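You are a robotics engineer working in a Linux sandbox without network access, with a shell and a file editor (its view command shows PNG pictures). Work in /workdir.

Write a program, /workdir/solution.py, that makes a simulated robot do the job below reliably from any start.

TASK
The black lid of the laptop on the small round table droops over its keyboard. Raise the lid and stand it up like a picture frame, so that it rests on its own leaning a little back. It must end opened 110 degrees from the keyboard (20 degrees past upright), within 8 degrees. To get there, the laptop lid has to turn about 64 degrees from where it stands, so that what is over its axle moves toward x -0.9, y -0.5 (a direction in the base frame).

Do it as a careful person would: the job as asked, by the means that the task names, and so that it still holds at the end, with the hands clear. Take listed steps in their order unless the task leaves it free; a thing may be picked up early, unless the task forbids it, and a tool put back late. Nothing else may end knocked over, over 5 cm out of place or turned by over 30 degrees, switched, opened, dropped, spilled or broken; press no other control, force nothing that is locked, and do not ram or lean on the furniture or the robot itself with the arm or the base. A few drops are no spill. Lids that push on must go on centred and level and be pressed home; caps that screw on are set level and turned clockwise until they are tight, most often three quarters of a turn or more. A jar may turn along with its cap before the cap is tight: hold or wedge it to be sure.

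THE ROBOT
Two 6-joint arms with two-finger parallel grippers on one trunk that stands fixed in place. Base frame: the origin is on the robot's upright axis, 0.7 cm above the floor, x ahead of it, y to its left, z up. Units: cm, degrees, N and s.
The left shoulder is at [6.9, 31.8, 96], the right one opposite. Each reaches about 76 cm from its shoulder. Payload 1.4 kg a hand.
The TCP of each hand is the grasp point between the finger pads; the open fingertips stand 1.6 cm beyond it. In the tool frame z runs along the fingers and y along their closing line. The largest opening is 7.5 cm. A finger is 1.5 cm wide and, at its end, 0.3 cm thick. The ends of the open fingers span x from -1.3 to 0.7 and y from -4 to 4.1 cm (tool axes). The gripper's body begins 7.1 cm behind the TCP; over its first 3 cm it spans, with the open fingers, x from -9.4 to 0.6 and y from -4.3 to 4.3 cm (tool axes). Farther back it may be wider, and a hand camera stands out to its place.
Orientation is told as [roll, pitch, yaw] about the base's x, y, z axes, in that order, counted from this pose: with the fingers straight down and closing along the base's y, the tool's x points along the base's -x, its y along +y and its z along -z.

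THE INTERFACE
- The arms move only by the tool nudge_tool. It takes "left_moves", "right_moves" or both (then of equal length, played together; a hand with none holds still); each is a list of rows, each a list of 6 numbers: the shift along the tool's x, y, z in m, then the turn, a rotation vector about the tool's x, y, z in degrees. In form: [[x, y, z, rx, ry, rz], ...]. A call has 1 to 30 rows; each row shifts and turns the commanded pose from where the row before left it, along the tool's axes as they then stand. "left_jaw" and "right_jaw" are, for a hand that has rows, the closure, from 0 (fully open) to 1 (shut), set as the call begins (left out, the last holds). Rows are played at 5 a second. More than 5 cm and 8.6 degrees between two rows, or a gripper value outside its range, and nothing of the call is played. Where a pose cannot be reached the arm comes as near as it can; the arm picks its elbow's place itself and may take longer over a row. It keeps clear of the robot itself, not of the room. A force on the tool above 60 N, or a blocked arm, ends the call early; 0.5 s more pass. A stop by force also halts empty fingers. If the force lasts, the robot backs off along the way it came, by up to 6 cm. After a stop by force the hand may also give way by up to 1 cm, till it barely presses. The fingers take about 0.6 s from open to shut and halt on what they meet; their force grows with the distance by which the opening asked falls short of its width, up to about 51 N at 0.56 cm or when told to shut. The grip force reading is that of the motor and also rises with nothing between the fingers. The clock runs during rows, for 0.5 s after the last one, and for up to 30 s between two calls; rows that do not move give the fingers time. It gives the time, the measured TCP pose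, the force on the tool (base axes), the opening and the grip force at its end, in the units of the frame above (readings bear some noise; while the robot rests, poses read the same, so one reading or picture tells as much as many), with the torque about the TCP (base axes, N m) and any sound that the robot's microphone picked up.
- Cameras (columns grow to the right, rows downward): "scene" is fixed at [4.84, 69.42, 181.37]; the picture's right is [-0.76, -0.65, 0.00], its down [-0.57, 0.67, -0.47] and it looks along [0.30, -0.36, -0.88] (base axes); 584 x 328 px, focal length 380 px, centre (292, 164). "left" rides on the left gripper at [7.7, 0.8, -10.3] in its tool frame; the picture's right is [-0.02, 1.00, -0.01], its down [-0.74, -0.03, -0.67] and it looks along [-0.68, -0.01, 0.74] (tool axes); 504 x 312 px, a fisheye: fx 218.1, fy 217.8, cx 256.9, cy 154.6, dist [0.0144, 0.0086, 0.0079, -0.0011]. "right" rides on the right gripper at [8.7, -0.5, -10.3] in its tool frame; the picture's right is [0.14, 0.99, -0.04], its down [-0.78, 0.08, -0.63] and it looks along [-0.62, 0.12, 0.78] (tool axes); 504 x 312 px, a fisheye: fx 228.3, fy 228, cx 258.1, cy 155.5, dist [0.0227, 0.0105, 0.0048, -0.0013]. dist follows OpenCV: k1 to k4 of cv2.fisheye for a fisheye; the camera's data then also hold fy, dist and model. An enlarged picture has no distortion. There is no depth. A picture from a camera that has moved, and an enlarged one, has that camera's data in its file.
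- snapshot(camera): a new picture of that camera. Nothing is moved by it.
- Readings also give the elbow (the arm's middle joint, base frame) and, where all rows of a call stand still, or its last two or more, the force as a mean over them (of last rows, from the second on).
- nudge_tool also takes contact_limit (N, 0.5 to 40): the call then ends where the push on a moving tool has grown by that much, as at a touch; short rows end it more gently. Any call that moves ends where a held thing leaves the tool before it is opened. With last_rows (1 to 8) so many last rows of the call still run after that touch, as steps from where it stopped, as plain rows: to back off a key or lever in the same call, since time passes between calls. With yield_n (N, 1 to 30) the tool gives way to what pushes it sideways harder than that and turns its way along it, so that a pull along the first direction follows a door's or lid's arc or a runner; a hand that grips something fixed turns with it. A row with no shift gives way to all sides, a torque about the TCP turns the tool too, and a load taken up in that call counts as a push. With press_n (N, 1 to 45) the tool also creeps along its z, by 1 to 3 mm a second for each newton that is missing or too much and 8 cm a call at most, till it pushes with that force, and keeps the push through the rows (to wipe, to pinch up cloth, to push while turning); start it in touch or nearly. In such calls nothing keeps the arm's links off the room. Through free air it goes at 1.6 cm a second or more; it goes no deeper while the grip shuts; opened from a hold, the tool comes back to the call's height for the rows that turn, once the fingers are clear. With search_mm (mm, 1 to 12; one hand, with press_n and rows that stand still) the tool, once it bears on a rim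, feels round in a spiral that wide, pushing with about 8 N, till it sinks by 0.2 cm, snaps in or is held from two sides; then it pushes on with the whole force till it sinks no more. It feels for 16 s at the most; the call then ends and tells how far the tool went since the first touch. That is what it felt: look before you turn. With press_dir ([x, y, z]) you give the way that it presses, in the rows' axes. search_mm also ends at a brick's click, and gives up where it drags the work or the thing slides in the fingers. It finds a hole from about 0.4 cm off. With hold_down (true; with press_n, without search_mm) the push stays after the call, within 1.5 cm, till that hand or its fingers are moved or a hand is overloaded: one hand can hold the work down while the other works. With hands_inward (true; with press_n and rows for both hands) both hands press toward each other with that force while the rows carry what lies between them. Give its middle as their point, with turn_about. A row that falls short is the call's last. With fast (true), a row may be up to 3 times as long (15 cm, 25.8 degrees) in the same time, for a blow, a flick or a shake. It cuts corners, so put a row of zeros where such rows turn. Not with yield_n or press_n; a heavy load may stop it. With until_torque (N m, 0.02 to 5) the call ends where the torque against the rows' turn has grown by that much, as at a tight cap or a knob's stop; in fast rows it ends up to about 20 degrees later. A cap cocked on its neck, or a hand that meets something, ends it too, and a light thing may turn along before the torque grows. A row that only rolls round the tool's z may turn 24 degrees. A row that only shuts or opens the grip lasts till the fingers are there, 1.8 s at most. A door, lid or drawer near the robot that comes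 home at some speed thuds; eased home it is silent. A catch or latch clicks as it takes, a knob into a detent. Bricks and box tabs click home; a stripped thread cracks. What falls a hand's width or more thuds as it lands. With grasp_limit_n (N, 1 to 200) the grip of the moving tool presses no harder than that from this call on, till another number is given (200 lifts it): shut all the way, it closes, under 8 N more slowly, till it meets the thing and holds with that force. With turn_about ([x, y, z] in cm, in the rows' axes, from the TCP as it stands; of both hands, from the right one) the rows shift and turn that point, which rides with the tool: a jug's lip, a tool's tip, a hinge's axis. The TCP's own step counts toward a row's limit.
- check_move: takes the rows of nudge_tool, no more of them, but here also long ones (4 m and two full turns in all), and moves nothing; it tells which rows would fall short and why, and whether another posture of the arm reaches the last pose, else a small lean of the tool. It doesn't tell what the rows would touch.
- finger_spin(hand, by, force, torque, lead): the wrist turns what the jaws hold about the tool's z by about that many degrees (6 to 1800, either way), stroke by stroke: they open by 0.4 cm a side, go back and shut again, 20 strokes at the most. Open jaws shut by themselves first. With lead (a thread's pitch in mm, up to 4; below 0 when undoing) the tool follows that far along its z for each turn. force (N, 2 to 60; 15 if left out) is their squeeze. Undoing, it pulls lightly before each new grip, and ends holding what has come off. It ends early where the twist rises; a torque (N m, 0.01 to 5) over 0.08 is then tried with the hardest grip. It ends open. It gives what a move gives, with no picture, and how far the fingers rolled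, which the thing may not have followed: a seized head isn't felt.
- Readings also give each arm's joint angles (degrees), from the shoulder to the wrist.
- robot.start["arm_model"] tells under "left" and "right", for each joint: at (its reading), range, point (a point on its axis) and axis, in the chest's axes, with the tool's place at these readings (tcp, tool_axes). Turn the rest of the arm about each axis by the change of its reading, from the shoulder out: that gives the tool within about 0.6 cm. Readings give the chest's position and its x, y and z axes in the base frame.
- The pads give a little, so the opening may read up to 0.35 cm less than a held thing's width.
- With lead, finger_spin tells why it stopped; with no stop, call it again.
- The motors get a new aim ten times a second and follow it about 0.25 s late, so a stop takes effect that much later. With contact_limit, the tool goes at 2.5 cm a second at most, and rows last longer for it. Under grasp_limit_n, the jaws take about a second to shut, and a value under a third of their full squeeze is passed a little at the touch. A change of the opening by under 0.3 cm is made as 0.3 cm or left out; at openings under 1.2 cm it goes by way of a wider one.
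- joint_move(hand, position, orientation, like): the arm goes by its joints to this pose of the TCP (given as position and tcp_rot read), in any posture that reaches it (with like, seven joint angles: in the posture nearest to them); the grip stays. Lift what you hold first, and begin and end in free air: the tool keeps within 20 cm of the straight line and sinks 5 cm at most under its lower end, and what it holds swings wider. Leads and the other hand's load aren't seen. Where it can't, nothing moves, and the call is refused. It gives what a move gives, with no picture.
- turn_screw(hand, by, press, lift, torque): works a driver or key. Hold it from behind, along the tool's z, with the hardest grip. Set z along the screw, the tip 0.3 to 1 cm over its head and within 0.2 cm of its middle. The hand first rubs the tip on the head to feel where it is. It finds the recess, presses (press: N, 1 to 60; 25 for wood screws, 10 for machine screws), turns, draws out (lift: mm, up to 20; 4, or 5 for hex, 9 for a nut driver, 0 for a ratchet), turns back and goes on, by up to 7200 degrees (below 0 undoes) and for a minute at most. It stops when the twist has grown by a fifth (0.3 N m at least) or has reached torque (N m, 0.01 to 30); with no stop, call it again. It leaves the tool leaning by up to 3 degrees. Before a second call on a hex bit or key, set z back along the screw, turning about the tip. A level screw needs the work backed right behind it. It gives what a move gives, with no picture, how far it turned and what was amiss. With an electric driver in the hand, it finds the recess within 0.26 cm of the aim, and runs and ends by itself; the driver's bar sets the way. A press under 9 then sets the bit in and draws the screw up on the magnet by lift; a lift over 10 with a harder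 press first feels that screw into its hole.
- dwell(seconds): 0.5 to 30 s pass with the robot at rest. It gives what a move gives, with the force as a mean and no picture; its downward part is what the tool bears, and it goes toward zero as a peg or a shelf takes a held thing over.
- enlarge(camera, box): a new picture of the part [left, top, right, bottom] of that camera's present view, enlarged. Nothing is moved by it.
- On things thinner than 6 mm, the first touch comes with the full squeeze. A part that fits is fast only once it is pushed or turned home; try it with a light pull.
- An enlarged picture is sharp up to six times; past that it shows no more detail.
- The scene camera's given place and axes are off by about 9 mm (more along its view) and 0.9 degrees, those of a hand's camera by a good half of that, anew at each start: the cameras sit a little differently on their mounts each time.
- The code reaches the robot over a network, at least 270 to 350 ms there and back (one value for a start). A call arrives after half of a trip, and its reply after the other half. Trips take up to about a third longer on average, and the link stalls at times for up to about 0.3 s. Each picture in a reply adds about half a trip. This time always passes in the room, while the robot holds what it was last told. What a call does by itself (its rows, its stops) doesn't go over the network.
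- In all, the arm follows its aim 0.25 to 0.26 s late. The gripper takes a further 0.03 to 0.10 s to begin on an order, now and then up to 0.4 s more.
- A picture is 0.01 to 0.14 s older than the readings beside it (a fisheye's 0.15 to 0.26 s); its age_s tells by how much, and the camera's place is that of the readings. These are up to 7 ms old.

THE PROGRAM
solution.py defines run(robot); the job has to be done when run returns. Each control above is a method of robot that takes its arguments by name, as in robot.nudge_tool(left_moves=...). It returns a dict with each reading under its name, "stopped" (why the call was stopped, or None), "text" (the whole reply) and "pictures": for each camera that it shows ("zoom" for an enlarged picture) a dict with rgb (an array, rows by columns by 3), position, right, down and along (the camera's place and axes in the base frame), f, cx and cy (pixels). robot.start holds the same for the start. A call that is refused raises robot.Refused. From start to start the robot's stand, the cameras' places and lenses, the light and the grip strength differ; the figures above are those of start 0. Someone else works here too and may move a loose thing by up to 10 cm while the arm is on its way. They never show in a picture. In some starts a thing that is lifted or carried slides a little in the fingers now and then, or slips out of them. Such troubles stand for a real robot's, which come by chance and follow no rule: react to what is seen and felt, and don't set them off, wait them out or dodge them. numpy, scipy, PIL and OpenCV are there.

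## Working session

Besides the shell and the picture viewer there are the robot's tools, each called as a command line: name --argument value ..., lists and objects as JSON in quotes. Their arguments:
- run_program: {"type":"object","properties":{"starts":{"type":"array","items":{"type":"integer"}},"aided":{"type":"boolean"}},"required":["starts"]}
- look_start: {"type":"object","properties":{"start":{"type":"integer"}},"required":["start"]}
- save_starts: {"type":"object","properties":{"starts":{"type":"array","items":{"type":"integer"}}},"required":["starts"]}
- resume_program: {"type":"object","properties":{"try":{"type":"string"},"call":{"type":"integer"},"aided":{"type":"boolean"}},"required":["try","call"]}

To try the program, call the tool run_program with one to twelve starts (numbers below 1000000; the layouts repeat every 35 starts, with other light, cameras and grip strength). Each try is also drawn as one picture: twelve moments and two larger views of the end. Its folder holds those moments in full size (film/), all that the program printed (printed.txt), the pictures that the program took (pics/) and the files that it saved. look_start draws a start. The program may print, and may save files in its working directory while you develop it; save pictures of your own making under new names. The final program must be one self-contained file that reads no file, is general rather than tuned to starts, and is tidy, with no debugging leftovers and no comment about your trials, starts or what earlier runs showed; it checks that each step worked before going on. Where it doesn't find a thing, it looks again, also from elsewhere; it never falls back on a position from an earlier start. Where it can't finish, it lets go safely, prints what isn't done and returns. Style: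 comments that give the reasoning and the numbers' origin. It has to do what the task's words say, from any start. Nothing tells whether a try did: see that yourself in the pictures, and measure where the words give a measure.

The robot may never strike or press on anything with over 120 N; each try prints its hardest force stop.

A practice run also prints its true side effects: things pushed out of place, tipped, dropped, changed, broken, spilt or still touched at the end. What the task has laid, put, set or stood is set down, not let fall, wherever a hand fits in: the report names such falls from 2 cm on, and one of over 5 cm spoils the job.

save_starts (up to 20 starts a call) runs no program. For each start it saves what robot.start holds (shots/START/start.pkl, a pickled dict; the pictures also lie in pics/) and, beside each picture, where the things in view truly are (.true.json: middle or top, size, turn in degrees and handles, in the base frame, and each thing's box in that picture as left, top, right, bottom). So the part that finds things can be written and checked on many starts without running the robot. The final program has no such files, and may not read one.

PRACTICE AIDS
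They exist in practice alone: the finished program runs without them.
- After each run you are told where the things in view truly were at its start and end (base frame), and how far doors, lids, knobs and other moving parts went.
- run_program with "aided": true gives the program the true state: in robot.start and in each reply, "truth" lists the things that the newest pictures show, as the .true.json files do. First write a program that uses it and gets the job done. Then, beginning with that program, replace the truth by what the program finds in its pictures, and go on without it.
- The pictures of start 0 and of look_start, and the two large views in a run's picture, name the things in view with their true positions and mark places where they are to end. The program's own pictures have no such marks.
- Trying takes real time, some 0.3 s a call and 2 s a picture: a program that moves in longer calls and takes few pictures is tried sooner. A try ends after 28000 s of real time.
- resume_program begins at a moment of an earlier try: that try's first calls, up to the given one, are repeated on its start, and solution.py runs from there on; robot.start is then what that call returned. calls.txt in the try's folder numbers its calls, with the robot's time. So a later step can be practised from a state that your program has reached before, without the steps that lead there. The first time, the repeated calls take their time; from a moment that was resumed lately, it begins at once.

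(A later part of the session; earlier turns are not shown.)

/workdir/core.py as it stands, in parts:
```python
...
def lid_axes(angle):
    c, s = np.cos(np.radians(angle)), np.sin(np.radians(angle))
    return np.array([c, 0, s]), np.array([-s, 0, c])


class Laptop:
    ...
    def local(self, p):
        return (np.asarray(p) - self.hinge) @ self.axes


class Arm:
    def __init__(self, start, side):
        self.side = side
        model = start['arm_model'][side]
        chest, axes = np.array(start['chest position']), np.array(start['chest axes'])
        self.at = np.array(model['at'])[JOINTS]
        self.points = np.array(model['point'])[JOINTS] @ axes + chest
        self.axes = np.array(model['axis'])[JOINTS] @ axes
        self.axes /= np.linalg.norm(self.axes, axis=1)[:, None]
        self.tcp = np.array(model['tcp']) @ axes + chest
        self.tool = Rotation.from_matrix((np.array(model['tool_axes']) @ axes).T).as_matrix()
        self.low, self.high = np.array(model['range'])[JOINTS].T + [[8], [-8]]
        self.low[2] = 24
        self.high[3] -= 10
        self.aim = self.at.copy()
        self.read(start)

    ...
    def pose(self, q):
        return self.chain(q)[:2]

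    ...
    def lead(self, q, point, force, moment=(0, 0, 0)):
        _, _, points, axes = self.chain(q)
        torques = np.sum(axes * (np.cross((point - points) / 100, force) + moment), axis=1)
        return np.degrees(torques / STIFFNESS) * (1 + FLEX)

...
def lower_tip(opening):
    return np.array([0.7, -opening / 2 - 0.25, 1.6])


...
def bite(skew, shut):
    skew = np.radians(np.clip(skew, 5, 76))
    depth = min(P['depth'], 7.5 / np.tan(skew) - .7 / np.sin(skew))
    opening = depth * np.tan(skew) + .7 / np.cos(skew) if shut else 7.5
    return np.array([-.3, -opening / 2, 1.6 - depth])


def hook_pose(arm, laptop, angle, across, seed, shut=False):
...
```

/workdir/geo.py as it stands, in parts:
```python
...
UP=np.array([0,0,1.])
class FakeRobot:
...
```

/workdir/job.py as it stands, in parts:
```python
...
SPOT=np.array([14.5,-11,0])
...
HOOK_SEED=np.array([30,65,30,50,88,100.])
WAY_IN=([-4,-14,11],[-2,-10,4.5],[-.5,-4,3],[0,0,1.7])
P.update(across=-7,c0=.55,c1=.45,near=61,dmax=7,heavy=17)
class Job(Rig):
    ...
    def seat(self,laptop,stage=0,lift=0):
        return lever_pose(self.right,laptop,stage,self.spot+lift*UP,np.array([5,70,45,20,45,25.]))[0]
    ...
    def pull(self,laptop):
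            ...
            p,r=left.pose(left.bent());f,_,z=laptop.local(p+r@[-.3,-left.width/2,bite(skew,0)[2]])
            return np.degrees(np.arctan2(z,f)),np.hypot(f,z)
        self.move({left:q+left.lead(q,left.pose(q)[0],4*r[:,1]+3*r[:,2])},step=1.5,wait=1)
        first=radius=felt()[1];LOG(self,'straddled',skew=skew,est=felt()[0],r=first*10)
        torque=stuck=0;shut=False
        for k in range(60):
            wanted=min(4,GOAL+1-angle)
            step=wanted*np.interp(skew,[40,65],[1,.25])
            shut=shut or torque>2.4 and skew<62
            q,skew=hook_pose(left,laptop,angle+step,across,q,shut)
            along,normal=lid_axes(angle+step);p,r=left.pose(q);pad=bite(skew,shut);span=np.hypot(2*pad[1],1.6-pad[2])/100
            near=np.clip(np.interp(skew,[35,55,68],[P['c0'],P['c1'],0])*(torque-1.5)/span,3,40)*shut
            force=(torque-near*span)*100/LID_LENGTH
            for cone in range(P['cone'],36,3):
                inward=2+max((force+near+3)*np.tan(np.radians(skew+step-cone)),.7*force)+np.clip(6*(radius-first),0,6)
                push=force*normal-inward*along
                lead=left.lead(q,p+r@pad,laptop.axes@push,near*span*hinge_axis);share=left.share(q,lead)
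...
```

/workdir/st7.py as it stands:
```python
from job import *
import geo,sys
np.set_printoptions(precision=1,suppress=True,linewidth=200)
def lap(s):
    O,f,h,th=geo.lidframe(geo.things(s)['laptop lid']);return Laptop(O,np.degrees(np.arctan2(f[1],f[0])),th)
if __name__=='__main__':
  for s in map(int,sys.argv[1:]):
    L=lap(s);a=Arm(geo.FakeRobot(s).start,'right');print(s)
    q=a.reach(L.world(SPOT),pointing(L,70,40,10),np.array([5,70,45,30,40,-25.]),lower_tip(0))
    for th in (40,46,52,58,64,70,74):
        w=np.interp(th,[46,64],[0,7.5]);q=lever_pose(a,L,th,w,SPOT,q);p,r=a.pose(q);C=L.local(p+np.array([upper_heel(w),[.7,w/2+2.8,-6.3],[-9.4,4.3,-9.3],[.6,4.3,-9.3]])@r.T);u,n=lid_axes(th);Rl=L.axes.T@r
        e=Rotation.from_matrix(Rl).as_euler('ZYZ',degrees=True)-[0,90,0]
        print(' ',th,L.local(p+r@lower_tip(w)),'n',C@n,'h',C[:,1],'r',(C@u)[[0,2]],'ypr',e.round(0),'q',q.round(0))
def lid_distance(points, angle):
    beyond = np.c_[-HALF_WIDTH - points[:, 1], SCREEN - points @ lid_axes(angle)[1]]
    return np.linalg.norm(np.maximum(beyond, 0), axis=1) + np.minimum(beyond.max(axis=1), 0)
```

```bash
cd /workdir && for f in runs/010_start3 runs/014_start3 runs/014_start8 runs/015_start8 runs/016_start8 runs/017_start3 runs/022_start10 runs/022_start3; do echo $f; grep -i -B1 -m2 blocked $f/printed.txt | cut -c1-230; done; cat runs/026_start16/calls.txt | tail -4
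```

```text
runs/010_start3
(0, 0, -25) tip [ 14.08 -10.95  -0.65] F [ 0.39  0.84 23.6 ] M [ 0.28 -0.26 -0.01]
STOPPED stopped in row 7 (right hand): the arm was blocked (hand on something outside); the commanded pose is now the measured one
runs/014_start3
71 tau 203 tip [ 14.1 -11.8  -0.2] est 69.6 true 63.1 [-0.7 -0.1] yaw -1.1 F [15. -1. 19.] L [ 0.1 -6.8 -1.9] [-7.  0.  2.] 0.0
STOPPED stopped in row 6 (right hand): the arm was blocked (hand on something outside); the commanded pose is now the measured one
runs/014_start8
67 tau 271 tip [ 14.7 -12.1  -0.5] est 62.9 true 57.8 [-0.5  0.1] yaw -1.8 F [15.  1. 17.] L [ 0.2 -6.4 -2.1] [-14.   2.   4.] 0.0
STOPPED stopped in row 6 (right hand): the arm was blocked (hand on something outside); the commanded pose is now the measured one
runs/015_start8
stopped in row 6 (right hand): the arm was blocked (hand on something  P 36 q [ 23.  33. 130. -27. 104.  14.] dq [-0.  10.9  6.8 31.2 -5.3 -0.2] dp 25.0 dR 49.1 cmd [ 25. -23.  67.] [-4.1, -1.9, 7.0]
runs/016_start8
  slow 20 None
STOPPED stopped in row 7 (right hand): the arm was blocked (hand on something outside); the commanded pose is now the measured one
runs/017_start3
71 tau 188 tip [ 15.5 -11.5   0.6] est 68.1 true 61.4 [-0.6  0. ] yaw -1.8 F [14. -1. 13.] L [ 0.1 -6.8 -1.8] [-6. -1.  2.] 0.0
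STOPPED stopped in row 4 (right hand): the arm was blocked (hand on something outside); the commanded pose is now the measured one
runs/022_start10
HALTED stopped in row 2 (left hand): the arm was blocked (hand on something outside); the commanded pose is now the measured one
runs/022_start3
HALTED stopped in row 3 (left hand): the arm was blocked; the commanded pose is now the measured one
6 16.1 s nudge_tool
7 18.6 s nudge_tool
8 25.0 s nudge_tool
9 27.9 s dwell
```

```bash
cd /workdir && cat > st14.py <<'EOF'
from st7 import *
j=Job(geo.FakeRobot(12));j.spot=SPOT;R,Lf=j.right,j.left
def cap(a,q,fn,mx=22):
    p=a.pose(q)[0]
    for T in np.arange(1,9,.1):
        l=fn(T)
        if np.linalg.norm(a.pose(q+l)[0]-p)>mx or (q+l)[3]>87:break
    return T
def caps(L,th=66,h=-7):
    q=j.seat(L,5.6);p,r=R.pose(q);tip,heel=p+r@lower_tip(7.5),p+r@[-9.4,6.5,-7];f,_,z=L.local(heel);n=L.axes@[-z,0,f]/np.hypot(f,z)
    lev=cap(R,q,lambda T:R.lead(q,tip,-UP*(T-.5)/.145)+R.lead(q,heel,n*T/np.hypot(f,z)*100))
    q=j.seat(L);p,r=R.pose(q);tip=p+r@lower_tip(0);hold=cap(R,q,lambda T:R.lead(q,tip,L.axes@[.25,0,-1]*(T-.7)/.145))
    q,s=hook_pose(Lf,L,th,h,HOOK_SEED);p,r=Lf.pose(q);u,n=lid_axes(th);o=[]
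    for cone in(17,30):o.append(cap(Lf,q,lambda T:Lf.lead(q,p+r@bite(s,0),L.axes@(n-u*np.tan(np.radians(s-cone)))*T/.223)))
    return 'lev %.1f hold %.1f s %.0f hook %.1f %.1f'%(lev,hold,s,*o)
if __name__=='__main__':
 for x in (58,54,50,46):
  for y in (-6,0,6):
    print(x,y,' | '.join(caps(Laptop([x,y,75.3],yaw,66)) for yaw in(-20,-10,0)))
EOF
python st14.py; python - <<'EOF'
import sys;sys.path.insert(0,'/workdir')
from st7 import *
print(' '.join('%d:(%.0f,%.0f,%.0f,%.0f)'%(s,*lap(s).hinge[:2],lap(s).yaw,lap(s).angle) for s in range(35)))
EOF
```

```text
58 -6 lev 4.2 hold 4.7 s 74 hook 2.5 4.2 | lev 4.2 hold 4.4 s 75 hook 2.4 4.0 | lev 4.2 hold 4.1 s 73 hook 2.6 4.0
58 0 lev 3.9 hold 4.5 s 66 hook 3.9 6.2 | lev 4.0 hold 4.2 s 66 hook 3.7 5.8 | lev 3.9 hold 3.9 s 64 hook 3.9 5.9
58 6 lev 3.7 hold 4.2 s 58 hook 4.5 6.2 | lev 3.7 hold 3.9 s 59 hook 4.9 6.9 | lev 3.7 hold 3.6 s 57 hook 5.3 7.6
54 -6 lev 4.2 hold 5.2 s 66 hook 3.7 5.9 | lev 4.6 hold 5.0 s 65 hook 3.8 5.8 | lev 4.6 hold 4.7 s 76 hook 2.3 3.7
54 0 lev 3.9 hold 4.9 s 57 hook 4.6 6.3 | lev 4.3 hold 4.7 s 56 hook 5.1 7.2 | lev 4.3 hold 4.4 s 66 hook 3.5 5.3
54 6 lev 3.8 hold 4.5 s 51 hook 4.8 6.3 | lev 4.1 hold 4.5 s 51 hook 5.0 6.8 | lev 3.9 hold 4.1 s 45 hook 6.3 8.7
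50 -6 lev 4.2 hold 5.7 s 57 hook 5.0 7.0 | lev 4.5 hold 5.5 s 59 hook 4.8 6.9 | lev 3.4 hold 5.2 s 79 hook 2.1 3.4
50 0 lev 4.0 hold 5.3 s 50 hook 5.0 6.7 | lev 4.2 hold 5.2 s 46 hook 5.9 8.0 | lev 4.3 hold 4.9 s 70 hook 3.1 4.8
50 6 lev 3.8 hold 4.9 s 47 hook 5.1 6.6 | lev 4.0 hold 4.8 s 45 hook 5.4 7.2 | lev 4.4 hold 4.6 s 51 hook 6.5 8.9
46 -6 lev 4.3 hold 6.3 s 50 hook 5.3 7.2 | lev 4.5 hold 6.1 s 66 hook 3.7 5.6 | lev 4.9 hold 5.8 s 81 hook 1.9 3.2
46 0 lev 4.1 hold 5.8 s 45 hook 5.4 7.0 | lev 4.2 hold 5.7 s 39 hook 6.9 8.9 | lev 4.6 hold 5.5 s 74 hook 2.7 4.3
46 6 lev 3.9 hold 5.2 s 43 hook 5.3 6.8 | lev 4.0 hold 5.2 s 41 hook 5.8 7.5 | lev 4.3 hold 5.1 s 60 hook 4.9 7.1
0:(48,33,29,46) 1:(55,-9,-16,63) 2:(51,-1,-15,62) 3:(54,-3,-16,60) 4:(54,1,-8,49) 5:(52,6,-5,52) 6:(53,1,-5,65) 7:(48,37,28,46) 8:(56,-9,-16,50) 9:(48,38,28,64) 10:(57,3,-6,51) 11:(57,-2,-15,46) 12:(59,-3,-10,62) 13:(55,1,-8,60) 14:(56,1,-13,58) 15:(53,1,-11,62) 16:(58,-1,-9,61) 17:(52,-6,-13,49) 18:(55,-4,-10,46) 19:(51,34,27,47) 20:(52,-5,-11,55) 21:(52,-8,-14,55) 22:(53,-9,-17,62) 23:(53,-1,-7,48) 24:(52,3,-10,55) 25:(57,-7,-16,61) 26:(51,4,-7,49) 27:(58,1,-9,63) 28:(52,-8,-16,55) 29:(54,-1,-7,55) 30:(53,2,-10,65) 31:(57,-7,-18,55) 32:(53,5,-9,52) 33:(59,-0,-10,46) 34:(59,2,-9,49)
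```

```bash
cd /workdir && sed -i "s/shut=shut or torque>2.4 and skew<62/shut=shut or torque>2.4 and skew<P['shut']/; s/heavy=17)/heavy=99,shut=45)/" job.py && sed -i "s/        self.high\[3\] -= 10/        self.high[3] -= 10\n        self.high[5] += 5/" core.py && cat > batch.py <<'EOF'
import os;os.environ['OMP_NUM_THREADS']='1';os.environ['OPENBLAS_NUM_THREADS']='1'
import sys,multiprocessing as mp,try1,numpy as np
def w(a):
    try: return str(a.get('P') or '')+' '+try1.one(**dict(dict(err=0),**a))
    except Exception as e:
        import traceback;return f'{a} EXC {traceback.format_exc()[-300:]}'
def R(n,seed,lo=.6,hi=4.8,**k):
    g=np.random.default_rng(n*100+seed);return dict(dict(n=n,seed=seed,err=1,noise=1,tau=g.uniform(lo,hi),pad=g.uniform(.4,.9),mut=g.uniform(.26,.36)),**k)
if __name__=='__main__':
    with mp.Pool(2,maxtasksperchild=1) as p:
        for r in p.imap(w,eval(sys.argv[1])): print(r.replace("'",""),flush=True)
EOF
time python batch.py "[dict(n=n,tau=4.3,pad=.4,mut=.27,P=dict(shut=s)) for n in (3,30,13,16) for s in (0,36,45,55)]"
```

```text
{shut: 0} 3 tau 4.3 pad 0.4 mut 0.27|lev 60 (-0.3 0.1) y-1|pul 64 (-6.0 0.6) y1|end 74 (-2.3 0.5) y-0 tilt 0 lead 21 t 244  
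{shut: 36} 3 tau 4.3 pad 0.4 mut 0.27|lev 60 (-0.3 0.1) y-1|pul 64 (-5.9 0.6) y1|end 109 (-1.6 0.7) y-2 tilt 2 lead 23 t 233  
{shut: 45} 3 tau 4.3 pad 0.4 mut 0.27|lev 60 (-0.3 0.1) y-1|pul 62 (-4.8 0.5) y1|end 108 (-3.0 0.3) y-6 tilt 1 lead 22 t 205  
{shut: 55} 3 tau 4.3 pad 0.4 mut 0.27|lev 60 (-0.3 0.1) y-1|pul 61 (-3.0 0.4) y1|end 109 (-2.3 0.6) y-2 tilt 0 lead 22 t 193  
{shut: 0} 30 tau 4.3 pad 0.4 mut 0.27|lev 65 (-0.2 0.0) y-1|pul 70 (-8.4 0.7) y4|end 110 (-2.5 -0.2) y-6 tilt 0 lead 21 t 176 {(base, water bottle): 6} 
{shut: 36} 30 tau 4.3 pad 0.4 mut 0.27|lev 65 (-0.2 0.0) y-1|pul 98 (-6.3 0.5) y4|end 109 (-2.2 -0.1) y-4 tilt 3 lead 21 t 170  
{shut: 45} 30 tau 4.3 pad 0.4 mut 0.27|lev 65 (-0.2 0.0) y-1|pul 105 (-3.4 0.4) y2|end 108 (-1.9 0.0) y-2 tilt 0 lead 21 t 164  
{shut: 55} 30 tau 4.3 pad 0.4 mut 0.27|lev 65 (-0.2 0.0) y-1|pul 108 (-1.1 0.3) y1|end 108 (-1.1 0.3) y1 tilt 0 lead 21 t 109  
{shut: 0} 13 tau 4.3 pad 0.4 mut 0.27|lev 60 (-0.3 0.1) y-0|pul 63 (-9.0 0.9) y1|end 85 (-1.8 0.3) y-5 tilt 0 lead 21 t 228 {(base, small parts box): 18} 
{shut: 36} 13 tau 4.3 pad 0.4 mut 0.27|lev 60 (-0.3 0.1) y-0|pul 62 (-7.3 0.7) y1|end 100 (-1.7 1.3) y-1 tilt 1 lead 21 t 210  
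{shut: 45} 13 tau 4.3 pad 0.4 mut 0.27|lev 60 (-0.3 0.1) y-0|pul 61 (-5.3 0.6) y1|end 110 (-2.8 -0.1) y-7 tilt 2 lead 22 t 207 {(base, water bottle): 3} 
{shut: 55} 13 tau 4.3 pad 0.4 mut 0.27|lev 60 (-0.3 0.1) y-0|pul 61 (-2.5 0.4) y1|end 107 (-2.0 0.3) y-2 tilt 0 lead 21 t 159  
{shut: 0} 16 tau 4.3 pad 0.4 mut 0.27|lev 61 (-0.3 0.1) y0|pul 63 (-5.7 0.7) y2|end 109 (-1.5 0.6) y0 tilt 0 lead 21 t 266 {(rightmotor, lid): 5, (base, small parts box): 17, (lid, small parts box): 4} 
{shut: 36} 16 tau 4.3 pad 0.4 mut 0.27|lev 61 (-0.3 0.1) y0|pul 63 (-6.0 0.7) y2|end 97 (-2.0 0.1) y-2 tilt 0 lead 22 t 242 {(rightmotor, lid): 5, (base, small parts box): 6, (lid, small parts box): 0} 
{shut: 45} 16 tau 4.3 pad 0.4 mut 0.27|lev 61 (-0.3 0.1) y0|pul 62 (-4.2 0.6) y2|end 109 (-2.7 0.4) y-4 tilt 2 lead 23 t 208 {(rightmotor, lid): 5, (base, small parts box): 14, (lid, small parts box): 1} 
{shut: 55} 16 tau 4.3 pad 0.4 mut 0.27|lev 61 (-0.3 0.1) y0|pul 62 (-2.8 0.5) y2|end 63 (-2.2 0.8) y-2 tilt 0 lead 23 t 183 {(rightmotor, lid): 5} 
real	0m55.129s
user	1m48.262s
sys	0m0.187s
```

```bash
cd /workdir; ls; cat core.py
```

```text
__pycache__
aided.py
batch.py
core.py
core_hook.py
core_old.py
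exp1.py
exp2.py
exp3.py
exp4.py
exp5.py
geo.py
job.py
job_hook.py
job_old.py
kin.py
lever.py
lib.py
pics
rect.py
runs
sheet.py
shots
sim.py
solution.py
st10.py
st11.py
st12.py
st13.py
st14.py
st4.py
st5.py
st6.py
st7.py
st8.py
st9.py
start0
study1.py
study2.py
study3.py
t.py
tab.py
try1.py
import numpy as np
from scipy.optimize import least_squares
from scipy.spatial.transform import Rotation

UP = np.array([0., 0., 1.])
JOINTS = [0, 1, 3, 4, 5, 6]
STIFFNESS = np.array([80., 80., 80., 10., 10., 10.])
FLEX = 0.075
MAX_LEAD = 21.
LID_LENGTH, HALF_WIDTH, SCREEN, BACK = 22.3, 14.8, 0.13, 0.83
GOAL = 110.


def turn(axis, angle):
    x, y, z = axis
    k = np.array([[0, -z, y], [z, 0, -x], [-y, x, 0]])
    return np.eye(3) + np.sin(angle) * k + (1 - np.cos(angle)) * k @ k


def degrees_of(rotation):
    return Rotation.from_matrix(rotation).as_rotvec(degrees=True)


def lid_axes(angle):
    c, s = np.cos(np.radians(angle)), np.sin(np.radians(angle))
    return np.array([c, 0, s]), np.array([-s, 0, c])


class Laptop:
    def __init__(self, hinge, yaw, angle):
        self.hinge, self.yaw, self.angle = np.array(hinge, float), yaw, angle
        self.axes = turn(UP, np.radians(yaw))

    def world(self, p):
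        return self.hinge + np.asarray(p) @ self.axes.T

    def local(self, p):
        return (np.asarray(p) - self.hinge) @ self.axes


class Arm:
    def __init__(self, start, side):
        self.side = side
        model = start['arm_model'][side]
        chest, axes = np.array(start['chest position']), np.array(start['chest axes'])
        self.at = np.array(model['at'])[JOINTS]
        self.points = np.array(model['point'])[JOINTS] @ axes + chest
        self.axes = np.array(model['axis'])[JOINTS] @ axes
        self.axes /= np.linalg.norm(self.axes, axis=1)[:, None]
        self.tcp = np.array(model['tcp']) @ axes + chest
        self.tool = Rotation.from_matrix((np.array(model['tool_axes']) @ axes).T).as_matrix()
        self.low, self.high = np.array(model['range'])[JOINTS].T + [[8], [-8]]
        self.low[2] = 24
        self.high[3] -= 10
        self.high[5] += 5
        self.aim = self.at.copy()
        self.read(start)

    def read(self, reply):
        self.joints = np.array(reply[self.side + '_joint angles'])[JOINTS]
        self.width = reply[self.side + '_width']
        self.force = np.array(reply[self.side + '_contact_force'])
        self.torque = np.array(reply[self.side + '_wrist_torque'])

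    def chain(self, q):
        rot, shift, points, axes = np.eye(3), np.zeros(3), [], []
        for point, axis, angle in zip(self.points, self.axes, np.radians(q - self.at)):
            points.append(rot @ point + shift)
            axes.append(rot @ axis)
            step = turn(axis, angle)
            shift, rot = shift + rot @ (point - step @ point), rot @ step
        return rot @ self.tcp + shift, rot @ self.tool, np.array(points), np.array(axes)

    def pose(self, q):
        return self.chain(q)[:2]

    def bent(self):
        return self.joints - FLEX * (self.aim - self.joints)

    def solve(self, errors, seed, hold=0.01):
        fit = least_squares(lambda q: np.r_[errors(q), hold * (q - seed)], np.clip(seed, self.low + .1, self.high - .1),
                            bounds=(self.low, self.high), xtol=1e-4, ftol=1e-4)
        return fit.x

    def reach(self, point, rot, seed, on_tool=(0, 0, 0)):
        def errors(q):
            p, r = self.pose(q)
            return np.r_[p + r @ on_tool - point, 0.1 * degrees_of(rot.T @ r)]
        return self.solve(errors, seed, 0.001)

    def shifted(self, q, shift):
        p, r = self.pose(q)
        return self.reach(p + shift, r, q)

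    def lead(self, q, point, force, moment=(0, 0, 0)):
        _, _, points, axes = self.chain(q)
        torques = np.sum(axes * (np.cross((point - points) / 100, force) + moment), axis=1)
        return np.degrees(torques / STIFFNESS) * (1 + FLEX)

    def share(self, q, lead):
        here = self.pose(self.joints)[0]
        for scale in np.linspace(1, 0, 41):
            if np.linalg.norm(self.pose(q + scale * lead)[0] - here) <= MAX_LEAD:
                break
        return scale

    def capped(self, q, lead):
        return q + self.share(q, lead) * lead


class Halted(Exception):
    pass


class Rig:
    def __init__(self, robot):
        self.robot = robot
        self.left, self.right = Arm(robot.start, 'left'), Arm(robot.start, 'right')

    def move(self, goals, jaws=None, step=3., wait=0, **options):
        count = 1
        while True:
            paths = {arm: [arm.pose(arm.aim + (q - arm.aim) * k / count) for k in range(count + 1)] for arm, q in goals.items()}
            rows = {arm: [[*(r0.T @ (p1 - p0) / 100), *degrees_of(r0.T @ r1)] for (p0, r0), (p1, r1) in zip(path, path[1:])]
                    for arm, path in paths.items()}
            every = np.vstack(list(rows.values()))
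            longest = max(100 * np.linalg.norm(every[:, :3], axis=1).max(), np.linalg.norm(every[:, 3:], axis=1).max() / 2.2)
            if longest <= step:
                break
            count = max(count + 1, int(count * longest / step))
        for arm, opening in (jaws or {}).items():
            options[arm.side + '_jaw'] = float(np.clip(1 - opening / 7.5, 0, 1))
        for first in range(0, count + wait, 30):
            moves = {arm.side + '_moves': np.array(r + [[0.] * 6] * wait)[first:first + 30].tolist() for arm, r in rows.items()}
            reply = self.robot.nudge_tool(**moves, **options)
            for arm in (self.left, self.right):
                arm.read(reply)
            if reply['stopped']:
                for arm in goals:
                    arm.aim = arm.joints - arm.lead(arm.joints, arm.pose(arm.joints)[0], arm.force, arm.torque) / (1 + FLEX)
                raise Halted(reply['stopped'])
        for arm, q in goals.items():
            arm.aim = q


# ---------------------------------------------------------------- hand shape
def lower_tip(opening):
    return np.array([0.7, -opening / 2 - 0.25, 1.6])


# stage, opening, yaw, pitch, roll
LEVER = np.array([[0, 0, 74, 26, 68], [1, 7.5, 74, 26, 66], [2, 0, 76, 36, 32], [3, 0, 82, 39, 13], [4, 4, 85, 39, 12], [5, 7.5, 86, 39, 11], [6, 7.5, 88, 42, 1]])


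def lever_pose(arm, laptop, stage, spot, seed):
    opening, yaw, pitch, roll = (np.interp(stage, LEVER[:, 0], column) for column in LEVER.T[1:])
    wanted = pointing(laptop, yaw, pitch, roll)

    def errors(q):
        p, r = arm.pose(q)
        return np.r_[2 * (p + r @ lower_tip(opening) - laptop.world(spot)), 30 * (r[2, 1] - wanted[2, 1]),
                     [5, 5, 10] * (r[:, 2] - wanted[:, 2]), 3 * max(0, 2.4 - (r @ ([9, 0, -11.8] - lower_tip(opening)))[2])]
    return arm.solve(errors, seed, 0.002), opening


P = dict(depth=3.5, cone=17, j4=56, pinch=9)


def skew_of(rot, laptop, angle):
    along, normal = lid_axes(angle)
    pad = rot[:, 1] @ laptop.axes
    return np.degrees(np.arctan2(-pad @ along, pad @ normal))


def bite(skew, shut):
    skew = np.radians(np.clip(skew, 5, 76))
    depth = min(P['depth'], 7.5 / np.tan(skew) - .7 / np.sin(skew))
    opening = depth * np.tan(skew) + .7 / np.cos(skew) if shut else 7.5
    return np.array([-.3, -opening / 2, 1.6 - depth])


def hook_pose(arm, laptop, angle, across, seed, shut=False):
    along, normal = lid_axes(angle)
    edge = LID_LENGTH * along + SCREEN * normal + [0, across, 0]

    def errors(q):
        p, r = arm.pose(q)
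        skew = skew_of(r, laptop, angle)
        off = laptop.local(p + r @ bite(skew, shut)) - edge
        return np.r_[[10, 2, 10] * off, 30 * r[:, 1] @ laptop.axes[:, 1],
                     .05 * (skew - 15), 3 * r[:, 2] @ laptop.axes[:, 1], .5 * max(0, q[3] - P['j4'])]
    q = arm.solve(errors, seed)
    return q, skew_of(arm.pose(q)[1], laptop, angle)


def pointing(laptop, yaw, pitch, roll):
    down = Rotation.from_euler('ZYZ', [laptop.yaw + yaw, 90 + pitch, roll], degrees=True)
    return down.as_matrix()


def camera_pose(arm, eye, target, seed):
    def errors(q):
        p, r = arm.pose(q)
        camera = p + r @ [8.2, 0, -10.3]
        sight = (target - camera) @ r
        return np.r_[.3 * (camera - eye), 40 * (sight / np.linalg.norm(sight) - [-.36, 0, .93]), 5 * r[2, 1]]
    return arm.solve(errors, seed)
```

```bash
cd /workdir; cat job.py; cat aided.py
```

```text
from core import *
LOG=lambda *a,**k:None
SPOT=np.array([14.5,-11,0])
TIP=np.array([0,0,1.6])
MIDDLE=np.array([11.5,0,0])
HOOK_SEED=np.array([30,65,30,50,88,100.])
WAY_IN=([-4,-14,11],[-2,-10,4.5],[-.5,-4,3],[0,0,1.7])
P.update(across=-7,c0=.55,c1=.45,near=61,dmax=7,heavy=99,shut=45)
class Job(Rig):
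    def views(self,laptop):
        qr=camera_pose(self.right,laptop.world([0,-42,30]),laptop.world([9,-4,6]),np.array([10,45,70,10,40,-20.]))
        ql=camera_pose(self.left,laptop.world([-28,4,36]),laptop.world([6,0,8]),np.array([20,20,70,50,90,0.]))
        return {self.right:qr,self.left:ql}
    def stop_pose(self,laptop,p):
        return self.left.reach(laptop.world(p),pointing(laptop,-20,32,90),np.array([35,60,90,-30,97,-85.]),TIP)
    def tip(self,laptop):
        p,r=self.right.pose(self.right.bent())
        return laptop.local(p+r@lower_tip(self.right.width))
    def press(self,laptop,q,force,opening=0):
        p,r=self.right.pose(q)
        return self.right.capped(q,self.right.lead(q,p+r@lower_tip(opening),laptop.axes@force))
    def seat(self,laptop,stage=0,lift=0):
        return lever_pose(self.right,laptop,stage,self.spot+lift*UP,np.array([5,70,45,20,45,25.]))[0]
    def enter(self,laptop):
        left,right=self.left,self.right;self.spot=SPOT
        q=self.seat(laptop)
        way=[right.shifted(q,laptop.axes@d) for d in WAY_IN]
        self.move({right:way[0]},{right:0})
        self.move({right:way[1]},step=2)
        self.look('near')
        self.move({right:way[2]},step=2)
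        self.move({right:way[3]},step=1.5)
        self.move({right:self.press(laptop,q,[0,0,-10])},step=1.5,wait=1)
        self.spot=np.r_[SPOT[:2],self.tip(laptop)[2]]
        LOG(self,'seated',z=self.spot[2]*10,f=self.tip(laptop)[0]*10)
    def behind(self,laptop,h):
        for p,step in(([-12,h+2,10],3),([-4,h,3],2),([-2.5,h,0],2),([-2.5,h,-2.5],1.5)): self.move({self.left:self.stop_pose(laptop,p)},{self.left:0},step=step)
    def lever(self,laptop):
        left,right,spot=self.left,self.right,self.spot
        self.behind(laptop,-10)
        stop=self.stop_pose(laptop,[0,-10,-1.4]);rear=laptop.world([0,-10,-1.4]);peak=0
        def stroke(stages):
            nonlocal peak
            heave,trim=0.,np.zeros(3);k=waited=0;q=self.seat(laptop,stages[0])
            while waited<12:
                q,opening=lever_pose(right,laptop,stages[k],spot,q)
                on_tool=[-9.4,max(4.3,opening/2+2.8),-7]
                p,r=right.pose(q);tip,heel=p+r@lower_tip(opening),p+r@on_tool
                f,_,z=laptop.local(heel);normal=laptop.axes@[-z,0,f]/np.hypot(f,z)
                trim[2]=-max(12+.4*heave,1.05*heave)
                lead=right.lead(q,tip,laptop.axes@trim)+right.lead(q,heel,heave*normal);share=right.share(q,lead);heave*=share
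                self.move({right:q+share*lead,left:stop+left.lead(stop,rear,laptop.axes@[max(2,.85*heave-4),0,-4])},{right:opening},step=1.5,wait=1,grasp_limit_n=200)
                p,r=right.pose(right.bent());lag=(heel-p-r@on_tool)@normal;off=self.tip(laptop)-spot
                LOG(self,'lever',s=stages[k]*100,heave=heave,sh=share*100,lag=lag*10,f=off[0]*10,h=off[1]*10,z=off[2]*10)
                peak=max(peak,heave)
                heave=np.clip(heave+np.clip(3*lag,-4,3),0,36)
                if stages[k]>1: trim=np.clip(trim-.5*(off-[1.3*lag,0,0]),-6,6)
                waited+=1 if share==1 else 4
                if off[2]>1.3 or k==len(stages)-1 and lag<.5: break
                if lag<.8 and k<len(stages)-1: k,waited=k+1,0
            return stages[k]
        if laptop.angle<54:
            stroke([0,.7,1]);peak=0
            self.move({right:self.press(laptop,self.seat(laptop),[0,0,-4]),left:stop},{right:0},step=2)
        self.move({right:self.seat(laptop,2,.7),left:stop},step=2)
        stage=stroke(np.r_[2:6.01:.2])
        far=np.linalg.norm((laptop.world(spot)-right.points[1])[:2])-P['near']
        draw=min(far,P['dmax']) if peak>P['heavy'] and far>2 and not self.drawn else 0
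        self.move({right:self.press(laptop,self.seat(laptop,max(2,stage-1.5)),[0,0,-4],6),left:self.stop_pose(laptop,[-2.5,-10,0])},step=2)
        self.move({left:self.stop_pose(laptop,[-12,-6,10])})
        shift=laptop.axes@[-draw,.25*draw,0]
        if draw:
            self.drawn=True
            self.move({right:right.shifted(self.seat(laptop,stage-.6,.3),shift)},step=1,wait=1);LOG(self,'drawn',d=draw*10)
        self.move({right:right.shifted(self.seat(laptop,2,1.5),shift)},{right:0},step=2)
        self.move({right:right.shifted(self.seat(laptop,0,1.5),shift)},step=2)
        return draw
    def pull(self,laptop):
        left,right=self.left,self.right;across=P['across'];hinge_axis=-laptop.axes[:,1]
        angle=laptop.angle;seat=self.seat(laptop)
        q,skew=hook_pose(left,laptop,angle,across,HOOK_SEED)
        r=left.pose(q)[1];side=-r[:,1]*2
        self.move({left:left.shifted(q,side-8*r[:,2]+2*UP),right:self.seat(laptop,0,1.5)},{left:7.5})
        self.look('hook')
        self.move({left:left.shifted(q,side-3*r[:,2])},step=2)
        self.move({left:left.shifted(q,side+.5*r[:,2]),right:self.press(laptop,seat,[2,0,-26])},step=1.5)
        def felt():
            p,r=left.pose(left.bent());f,_,z=laptop.local(p+r@[-.3,-left.width/2,bite(skew,0)[2]])
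            return np.degrees(np.arctan2(z,f)),np.hypot(f,z)
        self.move({left:q+left.lead(q,left.pose(q)[0],4*r[:,1]+3*r[:,2])},step=1.5,wait=1)
        first=radius=felt()[1];LOG(self,'straddled',skew=skew,est=felt()[0],r=first*10)
        torque=stuck=0;shut=False
        for k in range(60):
            wanted=min(4,GOAL+1-angle)
            step=wanted*np.interp(skew,[40,65],[1,.25])
            shut=shut or torque>2.4 and skew<P['shut']
            q,skew=hook_pose(left,laptop,angle+step,across,q,shut)
            along,normal=lid_axes(angle+step);p,r=left.pose(q);pad=bite(skew,shut);span=np.hypot(2*pad[1],1.6-pad[2])/100
            near=np.clip(np.interp(skew,[35,55,68],[P['c0'],P['c1'],0])*(torque-1.5)/span,3,40)*shut
            force=(torque-near*span)*100/LID_LENGTH
            for cone in range(P['cone'],36,3):
                inward=2+max((force+near+3)*np.tan(np.radians(skew+step-cone)),.7*force)+np.clip(6*(radius-first),0,6)
                push=force*normal-inward*along
                lead=left.lead(q,p+r@pad,laptop.axes@push,near*span*hinge_axis);share=left.share(q,lead)
                if share==1: break
            grip=((force+2*near)*np.cos(np.radians(skew))+inward*np.sin(np.radians(skew)))/2
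            hold=self.press(laptop,seat,[np.clip(-.45*push[0]+2,0,7.5),0,-30])
            self.move({left:q+share*lead,right:hold},{left:0 if shut else 7.5},step=1.5,wait=1,grasp_limit_n=float(max(8,grip)) if shut else 200)
            before,(angle,radius)=angle,felt()
            LOG(self,'pull',c=cone,j4=left.aim[3],s=skew,T=torque*10,I=inward,F=force,Q=near,est=angle,r=radius*10,z=10*(self.tip(laptop)-self.spot)[2])
            torque=np.clip(share*torque+np.clip(.16*(.8*wanted-angle+before),-.55,.55),0,6.5)
            stuck=stuck+1 if angle-before<.5 and (share<1 or torque==6.5) else 0
            if GOAL-angle<1 or stuck>=3 or abs(radius-LID_LENGTH)>3.5: break
        q=left.bent();r=left.pose(q)[1];side=-r[:,1]*2*(not shut)
        self.move({left:q,right:self.press(laptop,seat,[0,0,-15])},step=2,grasp_limit_n=8)
        self.move({left:left.shifted(q,side-1*r[:,2])},{left:7.5},step=2,wait=2,grasp_limit_n=200)
        self.move({left:left.shifted(q,side-8*r[:,2]+2*UP),right:self.press(laptop,seat,[0,0,-2])},step=2);LOG(self,'off')
        self.move({right:self.seat(laptop,0,1.5)})
    def restore(self,laptop,home):
        left=self.left
        ahead=laptop.local(home.world(MIDDLE))[0]-MIDDLE[0]-1.5;swing=np.radians(home.yaw-laptop.yaw)
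        h=np.clip(-250*swing/max(ahead,1),-12,12);way=ahead*(1+h*h/300)
        self.behind(laptop,h)
        for f in np.linspace(0,way,int(way)+2):
            q=self.stop_pose(laptop,[f,h+f*h*11.5/(300+h*h),-1.2])
            self.move({left:q+left.lead(q,left.pose(q)[0],laptop.axes@[4,0,-2])},step=1)
        LOG(self,'restored',h=h,way=way*10)
        self.move({left:self.stop_pose(laptop,[way-5,h,1.5])},step=2)
        self.move({left:self.stop_pose(laptop,[-13,h+2,10])})
def run(robot,look):
    job=Job(robot);left,right=job.left,job.right;job.drawn=False
    job.look=lambda tag:look(job,tag)
    laptop=job.look('start')
    job.move(job.views(laptop),{left:0,right:0})
    home=laptop=job.look('views')
    def again(tag):
        job.move({left:job.views(laptop)[left]});LOG(job,tag);return job.look('between')
    job.enter(laptop)
    while job.lever(laptop): laptop=again('drew')
    laptop=again('levered')
    for k in range(P.get('tries',3)):
        if laptop.angle>GOAL-3.5: break
        job.pull(laptop);laptop=again('pulled')
    for d in ([0,-3,3],[-2,-15,10]): job.move({right:right.shifted(job.seat(laptop),laptop.axes@d)},step=2)
    job.move(job.views(laptop),{left:0,right:0})
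    laptop=job.look('end')
    for k in range(3):
        if home.local(laptop.world(MIDDLE))[0]-MIDDLE[0]>-3: break
        job.restore(laptop,home);laptop=again('back')
    LOG(job,'end')
import sys; sys.path.insert(0,'/workdir')
import pickle, numpy as np, job, core
from lib import truth, lidframe
def run(robot):
    data=[];first={};lines=[];short=[];forces=[]
    def look(j,tag):
        got=None
        if tag=='start': rs=[robot.start]
        else: rs=[robot.snapshot(camera=c) for c in {'near':['right','left'],'hook':['left']}.get(tag,['scene','left','right'])]
        for r in rs:
            got=truth(r,'laptop lid') or got
        data.append(dict(tag=tag,pics={c:p for r in rs for c,p in r['pictures'].items()},lid=got,joints=(j.left.joints,j.right.joints),aims=(j.left.aim,j.right.aim),widths=(j.left.width,j.right.width),things=[r.get('truth') for r in rs]))
        pickle.dump(data,open('data.pkl','wb'))
        if not got: return None
        O,f,h,th=lidframe(got);L=core.Laptop(O,np.degrees(np.arctan2(f[1],f[0])),th);first.setdefault('L',L)
        d=first['L'].local(O);s=f'{tag} th {th:.1f} d({d[0]:.1f} {d[1]:.1f}) yaw {L.yaw-first["L"].yaw:.1f}'
        lines.append(s)
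        if tag in('between','end'):short.append(s)
        return L
    def log(j,tag,**k):
        if tag=='pull':forces.append(k['force'])
        lines.append(tag+' '+' '.join('%s %.0f'%x for x in k.items())+' w%.1f %.1f'%(j.left.width,j.right.width)+f' F {j.left.force.round(0)} {j.right.force.round(0)}')
    job.LOG=log
    try: job.run(robot,look)
    except core.Halted as x: print('HALTED',x)
    finally:
        print('F',np.round(np.median(forces or [0])),'|'.join(short));open('log.txt','w').write('\n'.join(lines)+'\n')
```

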